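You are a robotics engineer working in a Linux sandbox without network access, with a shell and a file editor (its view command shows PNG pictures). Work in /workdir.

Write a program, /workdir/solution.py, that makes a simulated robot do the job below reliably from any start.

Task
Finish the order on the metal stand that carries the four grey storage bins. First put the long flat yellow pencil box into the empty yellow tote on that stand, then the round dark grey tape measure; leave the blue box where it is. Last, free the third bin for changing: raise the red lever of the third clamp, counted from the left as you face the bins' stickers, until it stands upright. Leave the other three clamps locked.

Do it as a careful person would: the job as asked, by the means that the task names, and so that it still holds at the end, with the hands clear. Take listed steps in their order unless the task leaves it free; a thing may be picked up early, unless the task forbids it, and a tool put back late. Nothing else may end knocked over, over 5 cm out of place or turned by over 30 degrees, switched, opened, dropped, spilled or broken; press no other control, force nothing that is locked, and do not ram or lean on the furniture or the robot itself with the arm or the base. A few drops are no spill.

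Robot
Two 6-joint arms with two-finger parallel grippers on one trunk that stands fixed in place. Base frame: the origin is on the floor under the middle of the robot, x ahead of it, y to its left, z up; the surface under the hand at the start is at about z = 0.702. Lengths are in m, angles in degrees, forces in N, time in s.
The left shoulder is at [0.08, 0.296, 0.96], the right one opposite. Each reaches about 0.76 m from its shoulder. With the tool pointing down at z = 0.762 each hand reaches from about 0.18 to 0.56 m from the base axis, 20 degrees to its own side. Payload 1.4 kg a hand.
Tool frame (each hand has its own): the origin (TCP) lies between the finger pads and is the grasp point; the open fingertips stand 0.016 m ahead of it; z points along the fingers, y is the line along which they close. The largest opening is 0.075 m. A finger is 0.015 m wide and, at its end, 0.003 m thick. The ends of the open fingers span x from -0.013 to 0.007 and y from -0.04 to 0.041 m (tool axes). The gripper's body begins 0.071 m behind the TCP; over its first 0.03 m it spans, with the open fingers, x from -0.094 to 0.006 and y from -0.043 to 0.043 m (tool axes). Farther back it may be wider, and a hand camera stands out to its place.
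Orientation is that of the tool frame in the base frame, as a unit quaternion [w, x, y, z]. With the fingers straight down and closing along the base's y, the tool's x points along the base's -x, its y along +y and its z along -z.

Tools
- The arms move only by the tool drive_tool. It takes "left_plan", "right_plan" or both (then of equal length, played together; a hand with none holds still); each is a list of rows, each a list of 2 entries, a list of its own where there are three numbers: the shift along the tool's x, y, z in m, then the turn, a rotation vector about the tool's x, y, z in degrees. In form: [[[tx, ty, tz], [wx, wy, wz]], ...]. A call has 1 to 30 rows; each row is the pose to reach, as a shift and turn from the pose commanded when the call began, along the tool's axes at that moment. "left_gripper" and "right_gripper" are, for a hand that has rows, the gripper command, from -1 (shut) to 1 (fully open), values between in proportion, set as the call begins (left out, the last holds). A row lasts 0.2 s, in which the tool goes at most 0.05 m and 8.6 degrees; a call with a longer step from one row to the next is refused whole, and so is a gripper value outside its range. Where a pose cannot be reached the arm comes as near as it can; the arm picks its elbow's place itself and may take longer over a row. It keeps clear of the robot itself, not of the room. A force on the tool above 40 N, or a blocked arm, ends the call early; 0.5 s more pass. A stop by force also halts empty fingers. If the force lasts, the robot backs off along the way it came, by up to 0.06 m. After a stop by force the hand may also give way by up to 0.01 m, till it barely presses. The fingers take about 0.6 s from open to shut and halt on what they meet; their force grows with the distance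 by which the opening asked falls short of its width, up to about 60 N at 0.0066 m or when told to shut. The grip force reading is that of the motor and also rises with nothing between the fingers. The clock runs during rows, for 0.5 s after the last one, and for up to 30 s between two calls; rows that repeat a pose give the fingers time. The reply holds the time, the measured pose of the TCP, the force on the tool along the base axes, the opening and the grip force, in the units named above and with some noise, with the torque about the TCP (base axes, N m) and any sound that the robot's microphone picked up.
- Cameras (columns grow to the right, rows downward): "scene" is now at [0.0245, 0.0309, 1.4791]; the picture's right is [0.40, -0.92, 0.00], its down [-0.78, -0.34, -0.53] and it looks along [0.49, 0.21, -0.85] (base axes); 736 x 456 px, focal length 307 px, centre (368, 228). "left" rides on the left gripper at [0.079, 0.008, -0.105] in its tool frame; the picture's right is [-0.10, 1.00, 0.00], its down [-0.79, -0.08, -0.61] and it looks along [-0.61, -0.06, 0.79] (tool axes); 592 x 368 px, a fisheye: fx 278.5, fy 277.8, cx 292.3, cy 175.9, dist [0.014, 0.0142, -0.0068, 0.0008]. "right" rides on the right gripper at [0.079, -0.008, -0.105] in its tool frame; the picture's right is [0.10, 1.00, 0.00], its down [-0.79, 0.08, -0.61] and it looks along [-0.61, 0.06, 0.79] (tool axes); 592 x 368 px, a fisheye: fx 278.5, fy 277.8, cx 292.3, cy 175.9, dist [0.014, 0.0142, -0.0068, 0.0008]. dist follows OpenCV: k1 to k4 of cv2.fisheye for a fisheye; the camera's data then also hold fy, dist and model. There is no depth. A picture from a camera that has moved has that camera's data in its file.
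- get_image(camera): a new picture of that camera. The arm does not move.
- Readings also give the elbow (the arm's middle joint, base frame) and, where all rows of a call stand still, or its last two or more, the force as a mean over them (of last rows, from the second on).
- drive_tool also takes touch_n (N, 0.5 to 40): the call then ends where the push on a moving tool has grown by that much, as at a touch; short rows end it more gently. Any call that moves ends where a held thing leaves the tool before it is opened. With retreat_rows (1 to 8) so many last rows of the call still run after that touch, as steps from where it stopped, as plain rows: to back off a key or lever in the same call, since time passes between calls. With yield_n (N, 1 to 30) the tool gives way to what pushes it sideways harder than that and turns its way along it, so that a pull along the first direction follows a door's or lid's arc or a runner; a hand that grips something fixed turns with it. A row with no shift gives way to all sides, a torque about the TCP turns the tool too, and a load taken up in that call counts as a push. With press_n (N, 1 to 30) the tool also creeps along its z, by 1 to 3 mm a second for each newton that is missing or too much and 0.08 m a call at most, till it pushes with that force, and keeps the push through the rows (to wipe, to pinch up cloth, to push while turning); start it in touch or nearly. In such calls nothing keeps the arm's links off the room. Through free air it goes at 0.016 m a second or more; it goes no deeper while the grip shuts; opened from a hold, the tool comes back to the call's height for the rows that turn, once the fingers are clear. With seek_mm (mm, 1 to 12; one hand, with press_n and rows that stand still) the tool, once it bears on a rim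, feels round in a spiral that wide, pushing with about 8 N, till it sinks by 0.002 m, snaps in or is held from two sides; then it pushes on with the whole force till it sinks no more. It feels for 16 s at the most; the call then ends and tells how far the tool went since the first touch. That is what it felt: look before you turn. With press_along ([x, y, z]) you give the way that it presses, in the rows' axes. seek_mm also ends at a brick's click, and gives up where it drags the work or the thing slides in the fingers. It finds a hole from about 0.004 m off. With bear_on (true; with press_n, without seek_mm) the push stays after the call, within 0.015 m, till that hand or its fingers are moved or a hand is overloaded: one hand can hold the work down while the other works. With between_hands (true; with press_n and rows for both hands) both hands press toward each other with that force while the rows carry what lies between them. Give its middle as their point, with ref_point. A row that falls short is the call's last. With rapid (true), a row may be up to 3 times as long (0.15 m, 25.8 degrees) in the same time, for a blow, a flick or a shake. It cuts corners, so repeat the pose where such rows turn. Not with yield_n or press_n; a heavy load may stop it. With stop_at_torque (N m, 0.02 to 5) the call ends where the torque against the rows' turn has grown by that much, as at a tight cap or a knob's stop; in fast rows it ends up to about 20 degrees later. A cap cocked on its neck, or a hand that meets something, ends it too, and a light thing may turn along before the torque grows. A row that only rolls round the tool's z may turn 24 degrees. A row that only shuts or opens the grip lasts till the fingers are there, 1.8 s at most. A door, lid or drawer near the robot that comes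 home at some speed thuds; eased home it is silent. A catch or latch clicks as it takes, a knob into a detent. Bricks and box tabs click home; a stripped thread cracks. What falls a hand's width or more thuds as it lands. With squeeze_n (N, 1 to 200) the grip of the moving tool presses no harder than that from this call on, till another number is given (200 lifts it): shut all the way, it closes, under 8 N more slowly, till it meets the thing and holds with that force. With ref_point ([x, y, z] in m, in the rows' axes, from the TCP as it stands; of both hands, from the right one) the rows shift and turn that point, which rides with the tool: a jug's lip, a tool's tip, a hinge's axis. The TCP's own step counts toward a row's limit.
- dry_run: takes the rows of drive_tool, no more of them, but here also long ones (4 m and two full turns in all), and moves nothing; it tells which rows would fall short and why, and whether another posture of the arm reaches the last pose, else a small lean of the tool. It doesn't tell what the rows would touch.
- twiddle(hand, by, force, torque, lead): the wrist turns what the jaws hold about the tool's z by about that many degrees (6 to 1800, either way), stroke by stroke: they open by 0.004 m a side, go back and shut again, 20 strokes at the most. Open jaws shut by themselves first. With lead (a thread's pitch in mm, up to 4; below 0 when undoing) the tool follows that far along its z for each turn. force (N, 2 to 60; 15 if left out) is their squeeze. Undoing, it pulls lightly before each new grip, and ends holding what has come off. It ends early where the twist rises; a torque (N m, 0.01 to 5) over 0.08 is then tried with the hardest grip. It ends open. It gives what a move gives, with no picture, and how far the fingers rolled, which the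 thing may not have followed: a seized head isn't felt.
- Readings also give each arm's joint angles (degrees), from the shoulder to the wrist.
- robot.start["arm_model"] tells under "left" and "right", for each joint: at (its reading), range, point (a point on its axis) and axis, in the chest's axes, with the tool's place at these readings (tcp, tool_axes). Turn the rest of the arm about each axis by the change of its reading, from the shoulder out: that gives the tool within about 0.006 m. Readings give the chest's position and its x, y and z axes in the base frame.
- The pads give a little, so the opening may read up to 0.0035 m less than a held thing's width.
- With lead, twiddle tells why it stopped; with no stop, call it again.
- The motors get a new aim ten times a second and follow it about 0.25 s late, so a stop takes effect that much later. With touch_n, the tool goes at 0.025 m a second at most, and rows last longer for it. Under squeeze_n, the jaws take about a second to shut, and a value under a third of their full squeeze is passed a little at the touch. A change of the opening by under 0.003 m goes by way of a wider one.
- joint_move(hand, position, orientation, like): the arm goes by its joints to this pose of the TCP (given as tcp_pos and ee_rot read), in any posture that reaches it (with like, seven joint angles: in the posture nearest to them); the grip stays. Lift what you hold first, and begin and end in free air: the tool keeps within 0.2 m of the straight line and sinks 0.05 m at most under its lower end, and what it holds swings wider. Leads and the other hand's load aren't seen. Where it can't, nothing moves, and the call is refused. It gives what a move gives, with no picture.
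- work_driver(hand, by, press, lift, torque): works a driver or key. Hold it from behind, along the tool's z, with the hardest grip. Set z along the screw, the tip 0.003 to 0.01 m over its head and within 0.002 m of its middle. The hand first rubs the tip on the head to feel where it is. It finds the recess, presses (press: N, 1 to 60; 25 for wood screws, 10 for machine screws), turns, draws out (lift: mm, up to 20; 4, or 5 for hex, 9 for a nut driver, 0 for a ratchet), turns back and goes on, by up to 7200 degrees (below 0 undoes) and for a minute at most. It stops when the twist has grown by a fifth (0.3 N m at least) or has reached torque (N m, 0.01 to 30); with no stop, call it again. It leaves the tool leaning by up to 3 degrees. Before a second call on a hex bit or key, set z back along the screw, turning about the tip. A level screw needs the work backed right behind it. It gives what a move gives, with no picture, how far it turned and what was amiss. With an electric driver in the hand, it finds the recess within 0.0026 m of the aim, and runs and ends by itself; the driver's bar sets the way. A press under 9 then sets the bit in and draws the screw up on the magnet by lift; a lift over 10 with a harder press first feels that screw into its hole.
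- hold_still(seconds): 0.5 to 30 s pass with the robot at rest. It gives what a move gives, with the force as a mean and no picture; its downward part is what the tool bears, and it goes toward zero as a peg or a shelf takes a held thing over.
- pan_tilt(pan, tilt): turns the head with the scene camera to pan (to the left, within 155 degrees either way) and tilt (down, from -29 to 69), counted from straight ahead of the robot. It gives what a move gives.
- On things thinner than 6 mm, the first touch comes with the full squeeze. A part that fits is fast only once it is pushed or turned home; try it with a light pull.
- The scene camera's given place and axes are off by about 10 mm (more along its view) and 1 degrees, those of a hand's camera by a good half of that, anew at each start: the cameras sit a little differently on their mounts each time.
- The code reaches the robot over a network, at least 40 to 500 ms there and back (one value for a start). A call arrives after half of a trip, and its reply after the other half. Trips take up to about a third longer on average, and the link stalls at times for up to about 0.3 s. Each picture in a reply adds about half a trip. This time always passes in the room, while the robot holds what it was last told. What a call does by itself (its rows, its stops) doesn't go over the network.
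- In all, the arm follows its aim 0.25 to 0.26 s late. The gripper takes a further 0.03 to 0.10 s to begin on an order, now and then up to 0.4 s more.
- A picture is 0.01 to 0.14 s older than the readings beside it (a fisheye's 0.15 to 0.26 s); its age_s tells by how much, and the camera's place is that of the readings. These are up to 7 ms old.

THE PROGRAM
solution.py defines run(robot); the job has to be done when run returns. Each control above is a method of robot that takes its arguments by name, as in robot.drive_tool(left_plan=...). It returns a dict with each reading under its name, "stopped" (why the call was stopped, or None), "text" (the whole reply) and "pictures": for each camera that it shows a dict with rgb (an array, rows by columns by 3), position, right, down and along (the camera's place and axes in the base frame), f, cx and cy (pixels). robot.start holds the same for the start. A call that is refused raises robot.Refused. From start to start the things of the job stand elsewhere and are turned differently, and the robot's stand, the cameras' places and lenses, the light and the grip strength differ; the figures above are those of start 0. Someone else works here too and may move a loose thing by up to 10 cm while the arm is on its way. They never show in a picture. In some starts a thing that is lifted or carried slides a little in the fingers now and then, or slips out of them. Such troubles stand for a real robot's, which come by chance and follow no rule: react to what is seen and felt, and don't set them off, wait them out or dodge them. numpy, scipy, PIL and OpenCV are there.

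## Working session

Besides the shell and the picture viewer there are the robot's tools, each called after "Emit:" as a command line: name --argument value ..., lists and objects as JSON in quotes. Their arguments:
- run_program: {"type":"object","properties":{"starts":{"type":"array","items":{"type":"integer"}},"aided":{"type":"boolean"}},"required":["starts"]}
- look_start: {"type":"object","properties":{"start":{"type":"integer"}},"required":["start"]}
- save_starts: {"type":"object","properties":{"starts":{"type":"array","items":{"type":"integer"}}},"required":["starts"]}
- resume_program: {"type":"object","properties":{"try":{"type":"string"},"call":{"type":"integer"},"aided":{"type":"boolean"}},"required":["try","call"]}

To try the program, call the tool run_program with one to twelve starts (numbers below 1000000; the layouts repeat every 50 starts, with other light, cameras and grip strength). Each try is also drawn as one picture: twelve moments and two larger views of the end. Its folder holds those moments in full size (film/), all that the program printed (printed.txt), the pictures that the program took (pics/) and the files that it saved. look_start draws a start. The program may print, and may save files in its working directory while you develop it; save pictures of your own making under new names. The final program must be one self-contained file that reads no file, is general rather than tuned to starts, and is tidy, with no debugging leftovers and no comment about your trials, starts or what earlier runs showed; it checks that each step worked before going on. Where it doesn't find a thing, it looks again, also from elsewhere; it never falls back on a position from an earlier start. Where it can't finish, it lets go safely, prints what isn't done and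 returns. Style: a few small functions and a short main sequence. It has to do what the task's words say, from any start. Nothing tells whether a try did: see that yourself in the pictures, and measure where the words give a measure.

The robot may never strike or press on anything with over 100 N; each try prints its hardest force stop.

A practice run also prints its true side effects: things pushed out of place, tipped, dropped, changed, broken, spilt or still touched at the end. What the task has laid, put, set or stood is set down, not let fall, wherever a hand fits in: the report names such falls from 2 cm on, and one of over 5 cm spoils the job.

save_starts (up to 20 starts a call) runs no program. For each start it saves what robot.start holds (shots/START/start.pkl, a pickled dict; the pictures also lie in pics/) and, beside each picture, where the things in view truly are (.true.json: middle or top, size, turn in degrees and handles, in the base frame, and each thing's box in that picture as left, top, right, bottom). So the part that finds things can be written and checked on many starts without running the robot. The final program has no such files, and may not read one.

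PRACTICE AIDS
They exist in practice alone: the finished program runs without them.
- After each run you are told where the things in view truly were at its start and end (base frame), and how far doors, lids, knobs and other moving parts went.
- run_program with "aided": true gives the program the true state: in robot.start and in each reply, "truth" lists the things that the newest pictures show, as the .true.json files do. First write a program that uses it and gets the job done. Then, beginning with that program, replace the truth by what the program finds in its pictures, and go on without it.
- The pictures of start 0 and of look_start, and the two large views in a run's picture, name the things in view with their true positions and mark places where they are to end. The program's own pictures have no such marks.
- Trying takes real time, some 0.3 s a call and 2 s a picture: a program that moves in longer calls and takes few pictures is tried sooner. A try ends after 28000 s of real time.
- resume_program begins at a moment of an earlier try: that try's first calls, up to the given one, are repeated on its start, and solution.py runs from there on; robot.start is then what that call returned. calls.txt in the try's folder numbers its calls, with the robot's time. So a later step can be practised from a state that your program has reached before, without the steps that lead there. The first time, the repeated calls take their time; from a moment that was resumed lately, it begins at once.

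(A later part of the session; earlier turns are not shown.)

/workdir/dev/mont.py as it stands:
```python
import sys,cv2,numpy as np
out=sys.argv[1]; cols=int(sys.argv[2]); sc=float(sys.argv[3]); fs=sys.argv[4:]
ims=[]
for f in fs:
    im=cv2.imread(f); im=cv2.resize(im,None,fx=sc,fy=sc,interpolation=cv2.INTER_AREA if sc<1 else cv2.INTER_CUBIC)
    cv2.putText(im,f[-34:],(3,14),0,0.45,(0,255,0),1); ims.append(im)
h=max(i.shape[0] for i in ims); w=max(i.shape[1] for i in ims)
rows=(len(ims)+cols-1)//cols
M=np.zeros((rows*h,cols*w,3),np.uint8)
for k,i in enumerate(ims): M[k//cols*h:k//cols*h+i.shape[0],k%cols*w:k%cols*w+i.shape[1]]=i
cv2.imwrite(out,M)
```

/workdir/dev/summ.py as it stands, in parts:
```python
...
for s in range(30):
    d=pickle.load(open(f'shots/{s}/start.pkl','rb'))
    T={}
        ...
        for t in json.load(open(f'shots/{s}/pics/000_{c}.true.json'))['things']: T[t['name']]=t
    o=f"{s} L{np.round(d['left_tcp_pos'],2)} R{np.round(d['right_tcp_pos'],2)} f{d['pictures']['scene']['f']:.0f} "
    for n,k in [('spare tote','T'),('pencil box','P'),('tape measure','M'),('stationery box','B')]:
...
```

View /workdir/dev/z.png

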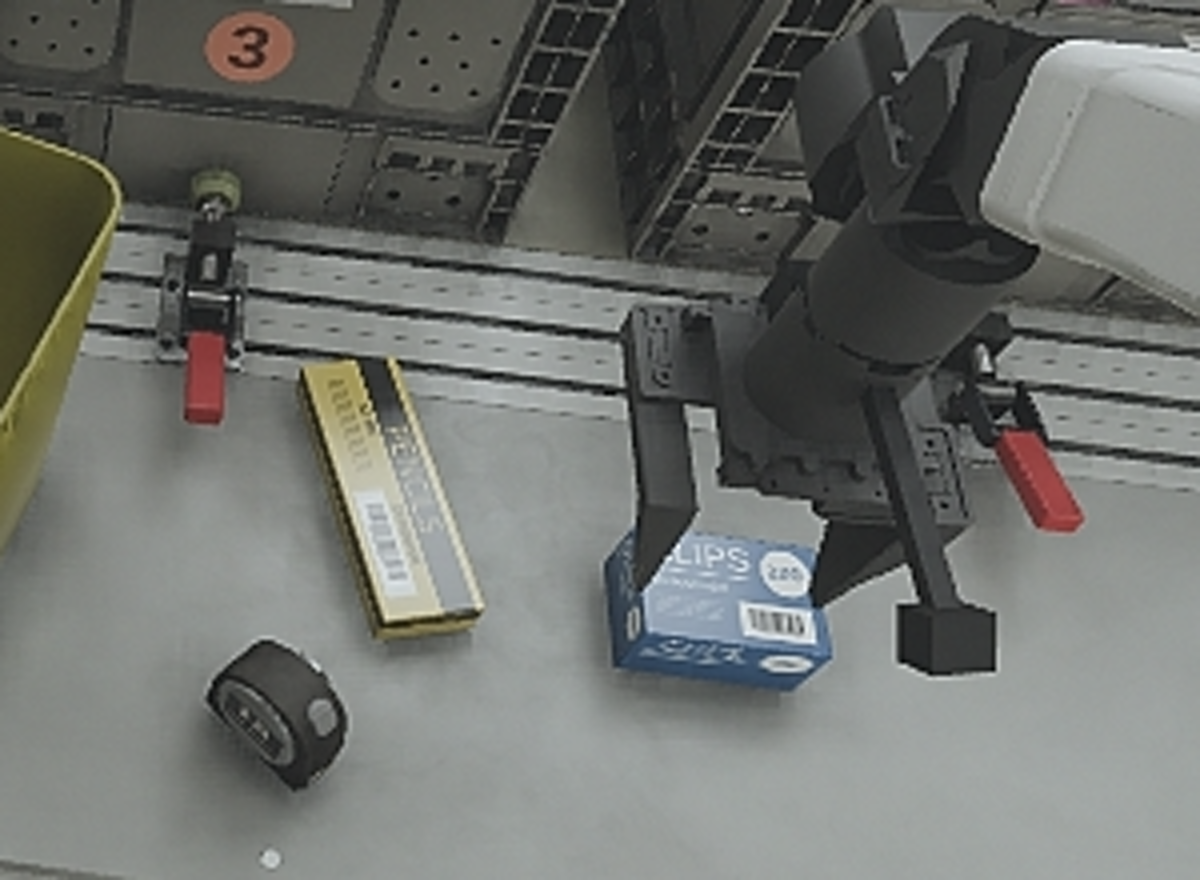

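View /workdir/dev/m3.png

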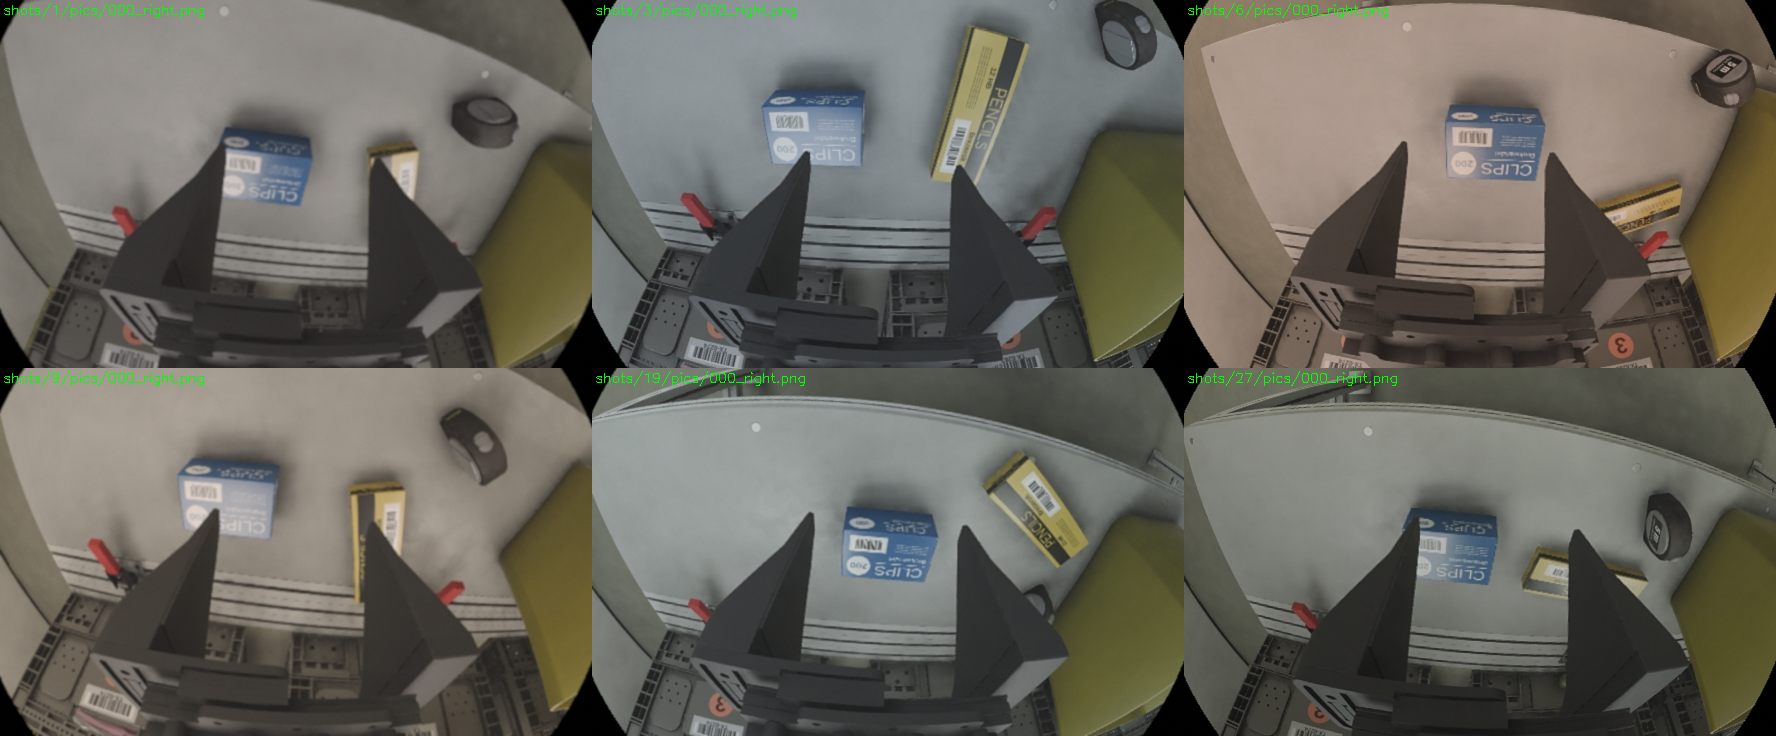

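```bash
cd /workdir; cat > dev/kin.py <<'E'
import numpy as np, cv2
from scipy.spatial.transform import Rotation as Rot
SIDE={'left':1,'right':-1}
UPPER,FORE,BEND,WRIST,HAND,CRANK=0.264,0.2522,np.radians(13.76),0.074,0.1664,0.044
def fk(hand,q):
    """q: azimuth, shoulder, elbow, pitch, yaw(0 centre, + to the left), roll"""
    a,q2,q3,q4,q5,q6=q
    r=np.array([np.cos(a),np.sin(a),0]); n=np.array([-np.sin(a),np.cos(a),0]); up=np.array([0,0,1.])
    d=lambda t: r*np.sin(t)+up*np.cos(t)
    S=np.array([0.06,0.3*SIDE[hand],0.96])+0.02*r
    E=S+UPPER*d(q2); J=E+FORE*d(q2+q3-BEND); t=q2+q3+q4; W=J+WRIST*d(t)
    z=d(t)*np.cos(q5)+n*np.sin(q5); x0=d(t+np.pi/2); y0=np.cross(z,x0)
    x=x0*np.cos(q6)+y0*np.sin(q6); y=np.cross(z,x)
    return W+HAND*z+CRANK*x,np.stack([x,y,z],1),(S,E,J,W)
def ik(hand,p,R):
    x,z=R[:,0],R[:,2]; W=p-HAND*z-CRANK*x-np.array([0.06,0.3*SIDE[hand],0.96])
    a=np.arctan2(W[1],W[0]); r=np.array([np.cos(a),np.sin(a),0]); n=np.array([-np.sin(a),np.cos(a),0])
    q5=np.arcsin(z@n); t=np.arctan2(z@r,z[2])%(2*np.pi)
    u=W@r-0.02-WRIST*np.sin(t); v=W[2]-WRIST*np.cos(t)
    c=(u*u+v*v-UPPER**2-FORE**2)/(2*UPPER*FORE)
    if abs(c)>1: return None
    e=np.arccos(c); q2=np.arctan2(u,v)-np.arctan2(FORE*np.sin(e),UPPER+FORE*c); q3=e+BEND
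    x0=r*np.cos(t)-np.array([0,0,1])*np.sin(t); y0=np.cross(z,x0)
    return np.array([a,q2,q3,t-q2-q3,q5,np.arctan2(x@y0,x@x0)])
def pose(rep,hand):
    w,x,y,z=rep[hand+'_ee_rot']
    return np.array(rep[hand+'_tcp_pos']),Rot.from_quat([x,y,z,w]).as_matrix()
def project(c,P):
    d=np.asarray(P,float)-np.asarray(c['position']); x,y,z=d@np.asarray(c['right']),d@np.asarray(c['down']),d@np.asarray(c['along'])
    if 'dist' in c:
        r=np.hypot(x,y)+1e-12; t=np.arctan2(r,z); k=c['dist']; td=t*(1+k[0]*t**2+k[1]*t**4+k[2]*t**6+k[3]*t**8)
        return np.stack([c['cx']+c['f']*td*x/r,c['cy']+c['fy']*td*y/r],-1)
    return np.stack([c['cx']+c['f']*x/z,c['cy']+c['f']*y/z],-1)
def ray(c,uv):
    uv=np.asarray(uv,float); x=(uv[...,0]-c['cx'])/c['f']; y=(uv[...,1]-c['cy'])/c.get('fy',c['f']); z=np.ones_like(x)
    if 'dist' in c:
        td=np.hypot(x,y)+1e-12; t=td.copy(); k=c['dist']
        for _ in range(8): t=td/(1+k[0]*t**2+k[1]*t**4+k[2]*t**6+k[3]*t**8)
        x,y,z=x/td*np.sin(t),y/td*np.sin(t),np.cos(t)
    d=x[...,None]*np.asarray(c['right'])+y[...,None]*np.asarray(c['down'])+z[...,None]*np.asarray(c['along'])
    return d/np.linalg.norm(d,axis=-1,keepdims=True)
def on_plane(c,uv,z,ax=2):
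    d=ray(c,uv); p=np.asarray(c['position']); return p+d*((z-p[ax])/d[...,ax])[...,None]
E
cat > dev/t1.py <<'E'
import pickle,sys; sys.path.insert(0,'dev')
from kin import *
np.set_printoptions(precision=4,suppress=True,linewidth=150)
for s in [0,2,5,11]:
    d=pickle.load(open(f'shots/{s}/start.pkl','rb'))
    for h in SIDE:
        p,R=pose(d,h); q=ik(h,p,R); print(h,np.degrees(q),d[h+'_joint angles'])
for s in range(8):
    d=pickle.load(open(f'shots/{s}/start.pkl','rb'))
    for h in SIDE:
        p,R=pose(d,h);c=d['pictures'][h]; print(h,R.T@(c['position']-p),R.T@c['along'],R.T@c['right'],c['f'],c['cx'],c['cy'],c['dist'])
E
python3 dev/t1.py
cat > dev/top.py <<'E'
import pickle,sys,json; sys.path.insert(0,'dev')
from kin import *
out=[]
for s in [2,24]:
    d=pickle.load(open(f'shots/{s}/start.pkl','rb')); c=d['pictures']['scene']
    xs=np.arange(1.0,0.2,-0.00125); ys=np.arange(1.1,-0.9,-0.00125)
    X,Y=np.meshgrid(xs,ys,indexing='ij'); uv=project(c,np.stack([X,Y,X*0+0.702],-1)).astype(np.float32)
    im=cv2.remap(c['rgb'][...,::-1],uv[...,0],uv[...,1],cv2.INTER_CUBIC)
    for x in np.arange(0.3,1.0,0.1): r=int((1.0-x)/0.00125); cv2.line(im,(0,r),(30,r),(0,255,0),1); cv2.putText(im,f'{x:.1f}',(32,r+4),0,0.4,(0,255,0))
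    for y in np.arange(-0.8,1.1,0.1): r=int((1.1-y)/0.00125); cv2.line(im,(r,600),(r,640),(0,255,0),1); cv2.putText(im,f'{y:.1f}',(r,595),0,0.4,(0,255,0))
    out.append(im)
cv2.imwrite('dev/z.png',np.vstack(out))
E
python3 dev/top.py
```

```text
left [-12.2076  51.1272  51.9799  76.5085  -0.1517 -12.0935] [12.2, 51.2, 0.0, 51.8, 76.6, 89.8, 12.1]
right [-0.2207 26.7827 93.2803 59.8207 -0.4579 -0.2212] [-0.2, 26.8, 0.0, 93.3, 59.9, 90.5, -0.3]
left [16.5962 25.9974 94.1678 59.6052 -0.4286 17.0537] [-16.6, 26.0, 0.0, 94.2, 59.5, 89.6, -17.0]
right [-46.7949  26.0091  93.7935  59.5347  -0.4663 -46.683 ] [-46.8, 26.0, 0.0, 93.8, 59.5, 90.5, -46.6]
left [ 0.192  52.1054 50.8037 77.0924 -0.3438  0.3066] [-0.2, 52.1, 0.0, 50.8, 77.1, 89.6, -0.3]
right [ 0.2939 27.4737 94.68   58.4192  0.3438 -0.2807] [0.3, 27.5, 0.0, 94.7, 58.4, 89.7, -0.3]
left [ 15.4537   6.8786 118.3845  55.3986   0.1865  16.0255] [-15.5, 6.9, 0.0, 118.4, 55.4, 90.2, -16.1]
right [-0.2426 26.77   93.2512 59.8623 -0.3432 -0.3575] [-0.2, 26.7, 0.0, 93.3, 59.8, 90.3, -0.3]
left [ 0.079   0.0074 -0.1051] [-0.608  -0.0606  0.7916] [-0.0992  0.9951  0.0001] 278.5 292.3 175.9 [ 0.014   0.0142 -0.0068  0.0008]
right [ 0.0793 -0.0074 -0.1049] [-0.6083  0.0593  0.7915] [ 0.0967  0.9952 -0.0001] 278.5 292.3 175.9 [ 0.014   0.0142 -0.0068  0.0008]
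left [ 0.0794  0.0075 -0.105 ] [-0.6101 -0.0596  0.7899] [-0.0991  0.9951 -0.0014] 278.5 292.3 175.9 [ 0.014   0.0142 -0.0068  0.0008]
right [ 0.0788 -0.0073 -0.1048] [-0.6098  0.0601  0.7901] [ 0.0959  0.9954 -0.0017] 278.5 292.3 175.9 [ 0.014   0.0142 -0.0068  0.0008]
left [ 0.0798  0.0077 -0.1046] [-0.608  -0.0588  0.7917] [-0.0983  0.9951 -0.0017] 278.5 292.3 175.9 [ 0.014   0.0142 -0.0068  0.0008]
right [ 0.0787 -0.0079 -0.105 ] [-0.6077  0.0586  0.792 ] [0.0963 0.9954 0.0003] 278.5 292.3 175.9 [ 0.014   0.0142 -0.0068  0.0008]
left [ 0.0794  0.007  -0.1052] [-0.6095 -0.0578  0.7907] [-0.098   0.9952 -0.0028] 278.5 292.3 175.9 [ 0.014   0.0142 -0.0068  0.0008]
right [ 0.079  -0.0074 -0.1047] [-0.6102  0.0597  0.79  ] [ 0.0956  0.9954 -0.0015] 278.5 292.3 175.9 [ 0.014   0.0142 -0.0068  0.0008]
left [ 0.0794  0.0084 -0.1052] [-0.6093 -0.0604  0.7907] [-0.0964  0.9953  0.0017] 278.5 292.3 175.9 [ 0.014   0.0142 -0.0068  0.0008]
right [ 0.08   -0.0082 -0.1048] [-0.6083  0.0602  0.7915] [ 0.0977  0.9952 -0.0006] 278.5 292.3 175.9 [ 0.014   0.0142 -0.0068  0.0008]
left [ 0.0794  0.0076 -0.105 ] [-0.6098 -0.0602  0.7903] [-0.0966  0.9953  0.0013] 278.5 292.3 175.9 [ 0.014   0.0142 -0.0068  0.0008]
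right [ 0.0789 -0.0081 -0.1048] [-0.6084  0.0589  0.7914] [0.0967 0.9953 0.0003] 278.5 292.3 175.9 [ 0.014   0.0142 -0.0068  0.0008]
left [ 0.079   0.0074 -0.1051] [-0.6087 -0.0599  0.7911] [-0.0985  0.9951 -0.0005] 278.5 292.3 175.9 [ 0.014   0.0142 -0.0068  0.0008]
right [ 0.0792 -0.007  -0.1048] [-0.6092  0.0595  0.7907] [0.098  0.9952 0.0008] 278.5 292.3 175.9 [ 0.014   0.0142 -0.0068  0.0008]
left [ 0.0791  0.0081 -0.1052] [-0.6102 -0.0595  0.79  ] [-0.0995  0.995  -0.0018] 278.5 292.3 175.9 [ 0.014   0.0142 -0.0068  0.0008]
right [ 0.0794 -0.0084 -0.1048] [-0.6107  0.0601  0.7895] [ 0.096   0.9954 -0.0016] 278.5 292.3 175.9 [ 0.014   0.0142 -0.0068  0.0008]
```

View /workdir/dev/z.png

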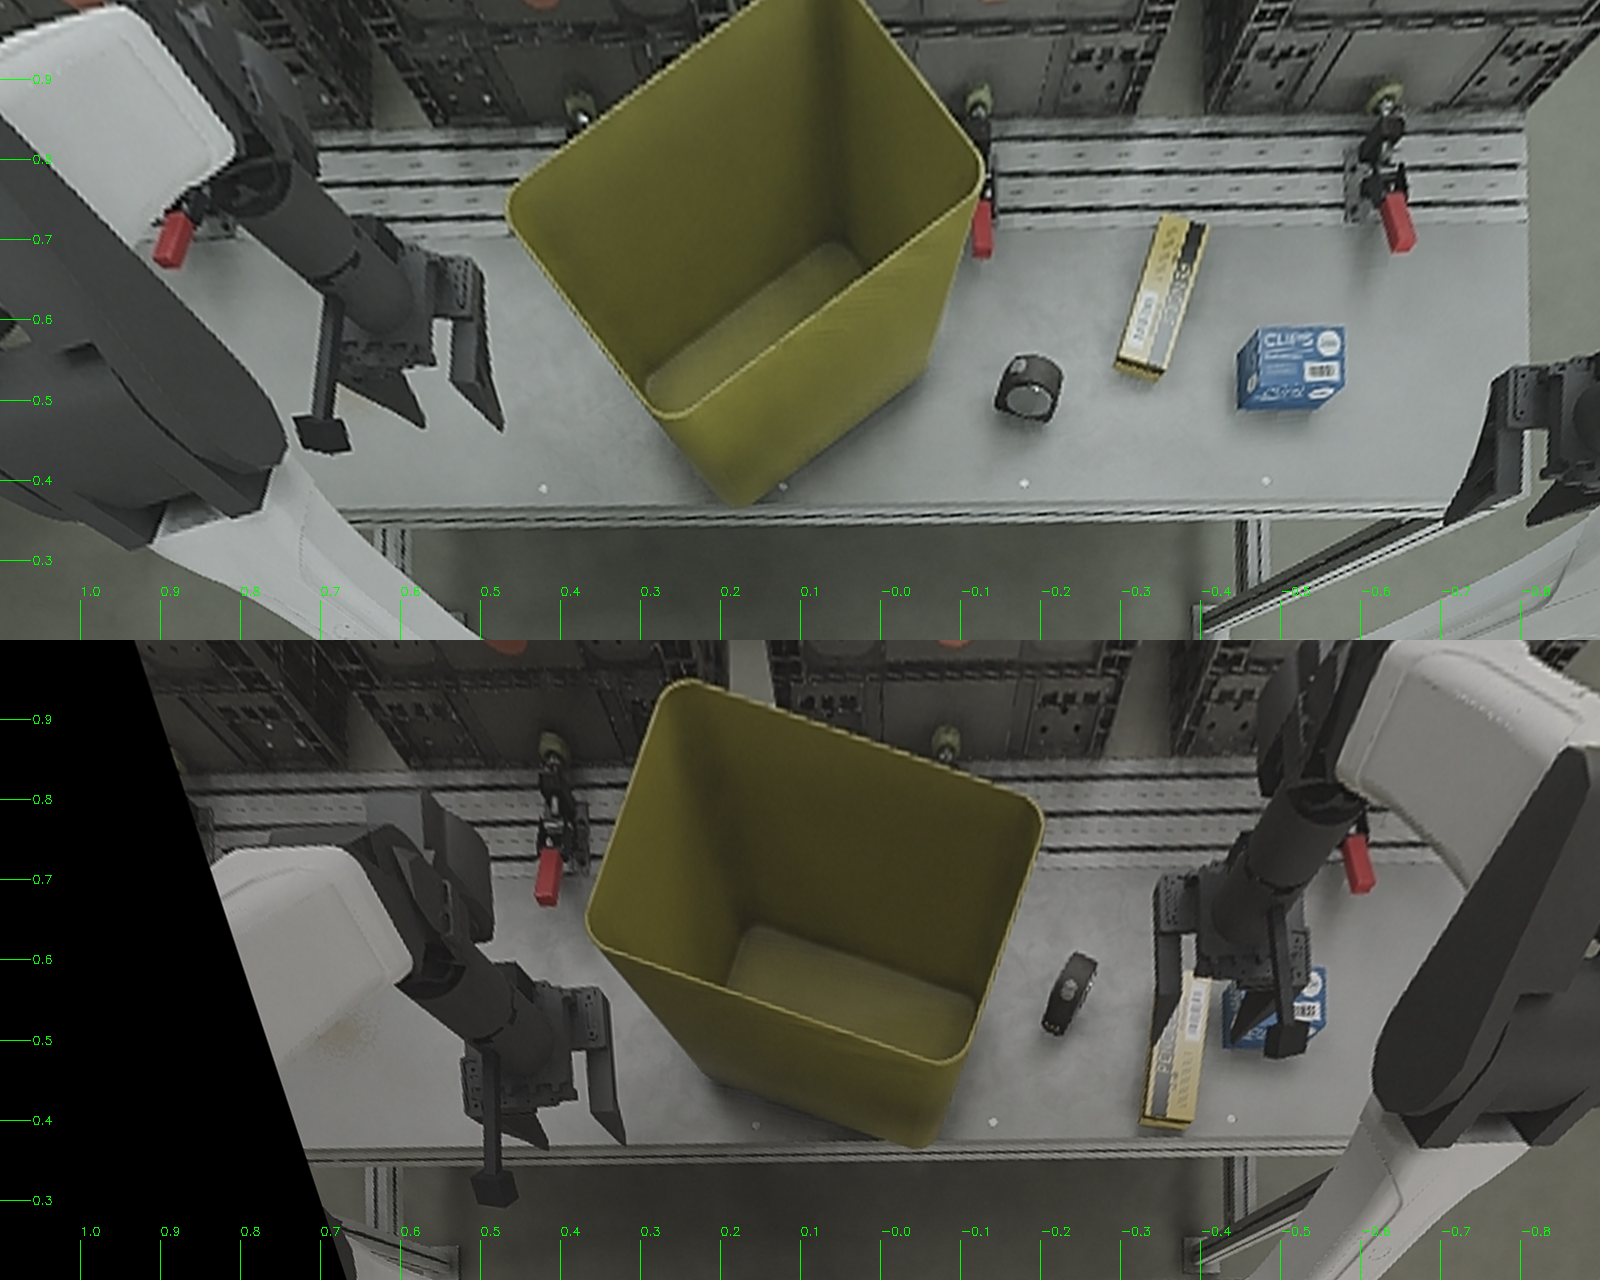

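```bash
cd /workdir; cat > dev/exp_base.py <<'E'
import pickle
np.set_printoptions(precision=4,suppress=True,linewidth=170)
def tool_rot(az,tilt=0,roll=0,side=0):
    az,tilt,roll,side=np.radians([az,tilt,roll,side])
    return (Rot.from_euler('z',az)*Rot.from_euler('y',np.pi-tilt)*Rot.from_euler('x',-side)*Rot.from_euler('z',roll)).as_matrix()
class B:
    def __init__(s,robot): s.r=robot; s.last=robot.start; s.log=[]
    def note(s,rep,tag=''):
        s.last=rep; s.log.append((tag,rep)); return rep
    def line(s,h,p,R,step=0.03,ang=7,**kw):
        p0,R0=pose(s.last,h); d=R0.T@(np.array(p)-p0); w=np.degrees(Rot.from_matrix(R0.T@R).as_rotvec())
        n=int(max(np.linalg.norm(d)/step,np.linalg.norm(w)/ang))+1
        assert n<=30,n
        rep=s.note(s.r.drive_tool(**{h+'_plan':[[list(d*k/n),list(w*k/n)] for k in range(1,n+1)]},**kw),'line')
        p1,R1=pose(rep,h); print(h,'t',rep['time_s'],'err',p1-p,np.degrees(Rot.from_matrix(R1@R.T).as_rotvec()).round(1),'F',rep[h+'_ft_force'],rep['stopped'],list(rep['pictures']))
        return rep
    def pic(s,c):
        rep=s.r.get_image(camera=c); s.log.append((c,rep)); return rep
    def grip(s,h,g,**kw): return s.note(s.r.drive_tool(**{h+'_plan':[[[0,0,0],[0,0,0]]],h+'_gripper':g},**kw))
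    def save(s): pickle.dump(s.log,open('log.pkl','wb'))
E
cat > dev/e1.py <<'E'
def run(robot):
    b=B(robot)
    try:
        for h in SIDE:
            p,R=pose(b.last,h); b.line(h,[p[0],p[1],0.98],R)
        print(b.last['text']); print([k for k in b.last])
        b.line('left',[0.3,0.5,1.0],tool_rot(40))
        b.line('right',[0.3,-0.5,1.0],tool_rot(-40))
        r=b.note(robot.pan_tilt(pan=0,tilt=50)); print(r['text'])
        r=b.pic('scene'); print(r['text'],list(r))
        b.note(robot.pan_tilt(pan=0,tilt=65))
        b.line('right',[0.28,-0.12,1.15],tool_rot(-10,80,0,60))
        b.pic('scene')
        b.line('right',[0.28,-0.12,1.15],tool_rot(-10,90,90,60))
        b.pic('scene')
        b.grip('right',-1)
        print(b.last['text'])
        b.pic('scene');b.pic('right')
        b.grip('right',1)
        b.line('right',[0.45,-0.3,0.95],tool_rot(0,0,0,0))
        b.line('left',[0.3,0.15,1.1],tool_rot(0,90,90,-60))
        b.pic('left')
        b.line('right',[0.52,-0.3,0.8],tool_rot(0,0,0,0))
        b.pic('left')
        b.line('left',[0.3,0.5,1.05],tool_rot(40,20))
        b.line('right',[0.6,-0.12,0.85],tool_rot(20,40,0,0))
        b.pic('right')
        b.line('right',[0.62,-0.10,0.8],tool_rot(20,45,-70,0))
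        b.pic('right');b.pic('scene')
        print(robot.dry_run(right_plan=[[[0,0,0.3],[0,0,0]]]))
    finally: b.save()
E
cat dev/kin.py dev/exp_base.py dev/e1.py > solution.py
```

```text
(no output)
```

Emit:
run_program --starts '[1]' --aided true

```text
start 1: the program ran to its end; ended at 44 s after 27 calls; force stops 0; side effects: none; picture: runs/004_start1/film.png
truly, at the start (base frame, m): pencil box middle [0.551, -0.14, 0.714], turned -160.0 degrees; spare tote middle [0.543, 0.207, 0.822], turned 100.0 degrees; tape measure middle [0.396, -0.074, 0.735], turned 113.0 degrees; third clamp lever middle [0.64, -0.022, 0.743], turned to -0.0 degrees (shut 0.0, open 100.0); stationery box middle [0.511, -0.32, 0.724], turned -90.0 degrees; fourth clamp lever middle [0.64, -0.506, 0.743], turned to -0.0 degrees (shut 0.0, open 100.0)
truly, at the end (base frame, m): pencil box middle [0.551, -0.14, 0.714], turned -160.0 degrees; spare tote middle [0.543, 0.207, 0.822], turned 100.0 degrees; tape measure middle [0.396, -0.074, 0.735], turned 113.0 degrees; third clamp lever middle [0.64, -0.022, 0.743], turned to -0.0 degrees (shut 0.0, open 100.0); third clamp plunger middle [0.747, -0.022, 0.73], slid to 0.0004 (shut -0.001, open 0.024); third clamp tip middle [0.791, -0.022, 0.73], slid to 0.002 (shut 0.0, open 0.005); stationery box middle [0.511, -0.32, 0.724], turned -90.0 degrees; tissue box middle [0.945, -0.107, 0.808], turned -97.0 degrees; cotton pad box middle [0.935, 0.038, 0.81], turned -88.0 degrees
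truly, parts that move: third clamp lever turns from 0 (shut) to 100 (open) degrees: -0 at the start, -0 to -0 on the way, -0 at the end; fourth clamp lever turns from 0 (shut) to 100 (open) degrees: -0 at the start, -0 to -0 on the way, -0 at the end; second clamp lever turns from 0 (shut) to 100 (open) degrees: -0 at the start, -0 to -0 on the way, -0 at the end; fourth clamp plunger slides from -1 (shut) to 24 (open) mm: 0.4 at the start, 0.4 to 0.4 on the way, 0.4 at the end; fourth clamp tip slides from 0 (shut) to 5 (open) mm: 2 at the start, 2 to 2 on the way, 2 at the end; third clamp plunger slides from -1 (shut) to 24 (open) mm: 0.4 at the start, 0.4 to 0.4 on the way, 0.4 at the end; third clamp tip slides from 0 (shut) to 5 (open) mm: 2 at the start, 2 to 2 on the way, 2 at the end
.6, 89.5]
right_elbow: [-0.1116, -0.3329, 1.1372]
right joints allow a turn about the tool's z of: [20.0, -200.0]
chest position: [0.0001, -0.0003, 0.9599]
chest axes: [[1.0, 0.0, 0.0], [0.0, 1.0, 0.0], [0.0, 0.0, 1.0]]
head pan, tilt: [0.0, 64.9]
right t 29.6 err [-0.0015 -0.0004  0.0007] [ 0.2 -0.7 -0.3] F [-9.9, -0.9, -2.9] None []
left t 30.8 err [-0.0014  0.3427 -0.0949] [  69.1  -97.2 -118.2] F [-1.3, -0.3, -1.0] None []
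right t 33.5 err [-0.002   0.0005  0.0031] [ 0.   0.3 -0.1] F [-11.5, 0.2, 0.2] None []
left t 36.2 err [ 0.0026 -0.0037 -0.0007] [-0.6  0.6  0.3] F [5.0, 5.0, 4.1] None []
right t 38.6 err [ 0.0015 -0.001  -0.0124] [0.  1.2 0.2] F [6.9, 2.3, 0.6] None []
right t 42.5 err [0.0031 0.0022 0.0136] [ 0.1 -1.6  0.1] F [1.2, -0.9, 2.3] None []
{'stopped': None, 'text': 'right hand would fall short: row 1 (row 1: the arm is stretched; short by 0.165 m and 0.0 degrees; no clear posture reaches the last pose from here)', 'right hand would fall short': 'row 1 (row 1: the arm is stretched; short by 0.165 m and 0.0 degrees; no clear posture reaches the last pose from here)', 'truth': [{'name': 'pencil box', 'centre': [0.551, -0.14, 0.714], 'size': [0.18, 0.06, 0.025], 'yaw': -160.0, 'tilt': 0, 'foot_top_z': [0.702, 0.727]}, {'name': 'spare tote', 'centre': [0.543, 0.207, 0.822], 'size': [0.25, 0.36, 0.24], 'yaw': 100.0, 'tilt': 0, 'foot_top_z': [0.702, 0.942]}, {'name': 'tape measure', 'centre': [0.396, -0.074, 0.735], 'size': [0.072, 0.032, 0.067], 'yaw': 113.0, 'tilt': 1, 'foot_top_z': [0.702, 0.769]}, {'name': 'third clamp lever', 'centre': [0.64, -0.022, 0.743], 'handles': [[0.615, -0.022, 0.749]], 'moves': 'turns', 'axis': [0.0, 1.0, 0.0], 'pivot': [0.7, -0.022, 0.73], 'now': -0.0, 'shut_open': [0.0, 100.0]}, {'name': 'third clamp plunger', 'centre': [0.747, -0.022, 0.73], 'moves': 'slides', 'axis': [-1.0, 0.0, 0.0], 'now': 0.0004, 'shut_open': [-0.001, 0.024]}, {'name': 'third clamp tip', 'centre': [0.791, -0.022, 0.73], 'moves': 'slides', 'axis': [-1.0, 0.0, 0.0], 'now': 0.002, 'shut_open': [0.0, 0.005]}, {'name': 'stationery box', 'centre': [0.511, -0.32, 0.724], 'size': [0.1, 0.07, 0.045], 'yaw': -90.0, 'tilt': 0, 'foot_top_z': [0.702, 0.747]}, {'name': 'tissue box', 'centre':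 [0.945, -0.107, 0.808], 'size': [0.11, 0.22, 0.195], 'yaw': -97.0, 'tilt': 0, 'foot_top_z': [0.71, 0.905]}, {'name': 'cotton pad box', 'centre': [0.935, 0.038, 0.81], 'size': [0.11, 0.2, 0.2], 'yaw': -88.0, 'tilt': 0, 'foot_top_z': [0.71, 0.91]}], 'pictures': {}}
```

```bash
cd /workdir; ls runs/004_start1 runs/004_start1/pics; grep -v '^chest\|^left_\|^right_\|^head' runs/004_start1/printed.txt | cut -c1-420 | head -40; cat runs/004_start1/calls.txt | cut -c1-100 | head -8;  python3 dev/mont.py dev/m1.png 3 0.9 $(ls runs/004_start1/pics/*.png | grep -v 000_)
```

```text
runs/004_start1:
calls.txt
film
film.png
log.pkl
pics
printed.txt
solution.py

runs/004_start1/pics:
000_left.json
000_left.png
000_right.json
000_right.png
000_scene.json
000_scene.png
007_scene.json
007_scene.png
011_scene.json
011_scene.png
013_scene.json
013_scene.png
015_scene.json
015_scene.png
016_right.json
016_right.png
021_left.json
021_left.png
023_left.json
023_left.png
027_right.json
027_right.png
030_right.json
030_right.png
031_scene.json
031_scene.png
left t 1.6 err [-0.0011  0.     -0.0047] [-0.   0.7  0. ] F [-4.9, 0.0, -2.5] None []
right t 3.4 err [-0.0027  0.0007 -0.0055] [-0.   0.8  0.1] F [-1.9, 0.5, -3.4] None []
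time_s: 3.4
right joints allow a turn about the tool's z of: [120.0, -120.0]
['stopped', 'text', 'time_s', 'left_tcp_pos', 'left_ee_rot', 'left_ft_force', 'left_moment', 'left_finger_gap', 'left_grip_force', 'left_joint angles', 'left_elbow', 'right_tcp_pos', 'right_ee_rot', 'right_ft_force', 'right_moment', 'right_finger_gap', 'right_grip_force', 'right_joint angles', 'right_elbow', "right joints allow a turn about the tool's z of", 'chest position', 'chest axes', 'head pan, tilt', 'truth', 
left t 6.0 err [-0.0007  0.0039  0.0027] [ 0.5 -0.8 -0.1] F [-3.8, -3.7, -3.3] None []
right t 8.5 err [0.0007 0.0021 0.0063] [-0.4 -1.  -0.1] F [1.7, 0.2, 0.7] None []
time_s: 10.1
taken ['stopped', 'text', 'taken', 'truth', 'pictures']
right t 16.6 err [ 0.0001 -0.0073  0.0043] [0.8 0.5 0. ] F [-0.4, -2.6, 0.3] None []
right t 20.7 err [ 0.002   0.003  -0.0014] [-0.5 -0.4 -0.1] F [1.1, -1.3, 3.4] None []
time_s: 23.0
right joints allow a turn about the tool's z of: [20.0, -200.0]
right t 29.6 err [-0.0015 -0.0004  0.0007] [ 0.2 -0.7 -0.3] F [-9.9, -0.9, -2.9] None []
left t 30.8 err [-0.0014  0.3427 -0.0949] [  69.1  -97.2 -118.2] F [-1.3, -0.3, -1.0] None []
right t 33.5 err [-0.002   0.0005  0.0031] [ 0.   0.3 -0.1] F [-11.5, 0.2, 0.2] None []
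left t 36.2 err [ 0.0026 -0.0037 -0.0007] [-0.6  0.6  0.3] F [5.0, 5.0, 4.1] None []
right t 38.6 err [ 0.0015 -0.001  -0.0124] [0.  1.2 0.2] F [6.9, 2.3, 0.6] None []
right t 42.5 err [0.0031 0.0022 0.0136] [ 0.1 -1.6  0.1] F [1.2, -0.9, 2.3] None []
{'stopped': None, 'text': 'right hand would fall short: row 1 (row 1: the arm is stretched; short by 0.165 m and 0.0 degrees; no clear posture reaches the last pose from here)', 'right hand would fall short': 'row 1 (row 1: the arm is stretched; short by 0.165 m and 0.0 degrees; no clear posture reaches the last pose from here)', 'truth': [{'name': 'pencil box', 'centre': [0.551, -0.14, 0.714], 'size': [0.18, 0.06, 0
1 1.6 s drive_tool
2 3.4 s drive_tool
3 6.0 s drive_tool
4 8.5 s drive_tool
5 10.1 s pan_tilt
6 10.5 s get_image
7 12.4 s pan_tilt
8 16.6 s drive_tool
```

View /workdir/dev/m1.png

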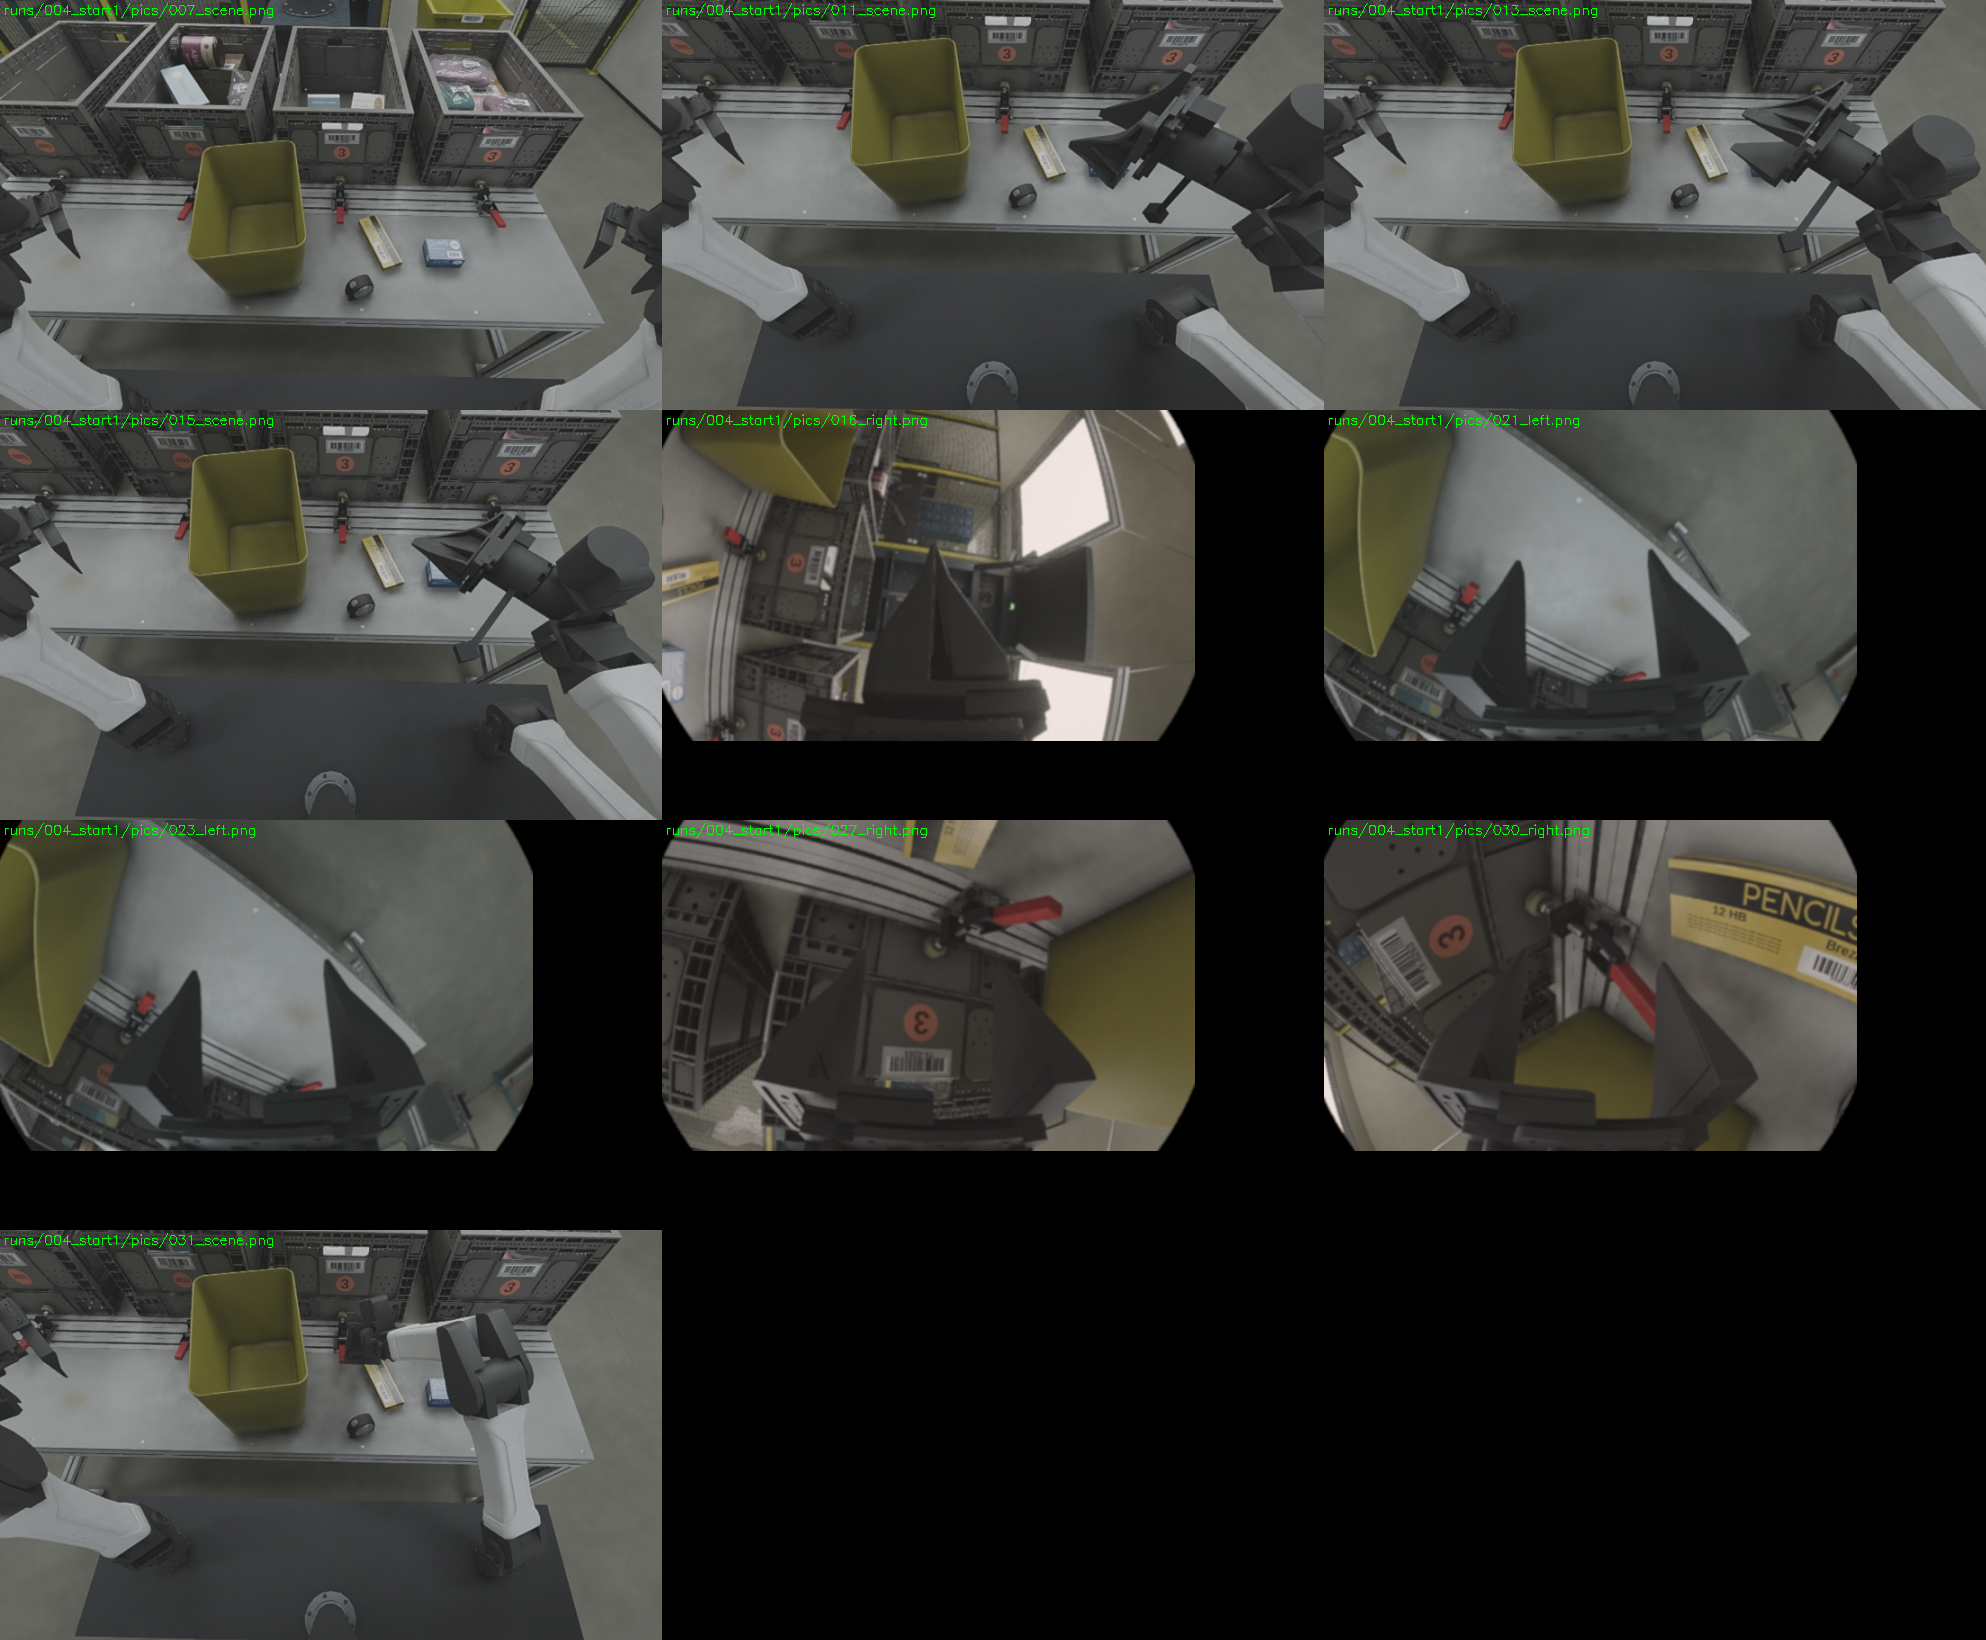

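```bash
cd /workdir; cat > dev/t2.py <<'E'
import pickle,sys; sys.path.insert(0,'dev')
from kin import *
L=pickle.load(open('runs/004_start1/log.pkl','rb'))
for t,r in L:
    if r.get('time_s')==30.8: print([l for l in r['text'].split('\n') if not l.startswith(('left_','right_','chest'))])
    if r.get('time_s')==23.0: print(r['right_finger_gap'],r['right_grip_force'])
def box(im,c,p,R,lo,hi,col,S,off):
    C=np.array([[x,y,z] for x in(lo[0],hi[0]) for y in(lo[1],hi[1]) for z in(lo[2],hi[2])]); uv=(project(c,p+C@R.T)-off)*S
    for i in range(8):
        for b in(1,2,4):
            if i&b==0: cv2.line(im,tuple(uv[i].astype(int)),tuple(uv[i|b].astype(int)),col,1)
outs=[];last=None;k=0
for t,r in L:
    if 'time_s' in r: last=r
    if t=='scene':
        k+=1
        if k not in(2,3): continue
        c=r['pictures']['scene']; off=np.array([436,40]); S=3
        im=cv2.resize(np.clip((c['rgb'][40:300,436:736,::-1]/255.)**0.6*255,0,255).astype(np.uint8),None,fx=S,fy=S,interpolation=cv2.INTER_CUBIC)
        p,R=pose(last,'right'); q=ik('right',p,R); _,_,pts=fk('right',q)
        box(im,c,p,R,(-.094,-.043,-.101),(.006,.043,-.071),(0,255,0),S,off)
        box(im,c,p,R,(-.013,-.04,0),(.007,.04,.016),(0,255,255),S,off)
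        box(im,c,p,R,(.075,-.025,-.135),(.105,.01,-.10),(0,0,255),S,off)
        for P in list(pts)+[p+R@[-.044,0,-.12]]:
            uv=(project(c,P)-off)*S; cv2.circle(im,tuple(uv.astype(int)),int(0.035*c['f']/((P-c['position'])@c['along'])*S),(255,0,0),1)
        outs.append(im)
cv2.imwrite('dev/z.png',np.hstack(outs))
E
python3 dev/t2.py
```

```text
0.0002 41.0
['time_s: 30.8', 'left hand out of reach, approached as far as the arm can: row 1 (row 1: joint 4 at its end (1 is at the shoulder); short by 0.003 m and 1.0 degrees)', "left joints allow a turn about the tool's z of: [130.0, -120.0]", 'head pan, tilt: [0.0, 64.9]']
```

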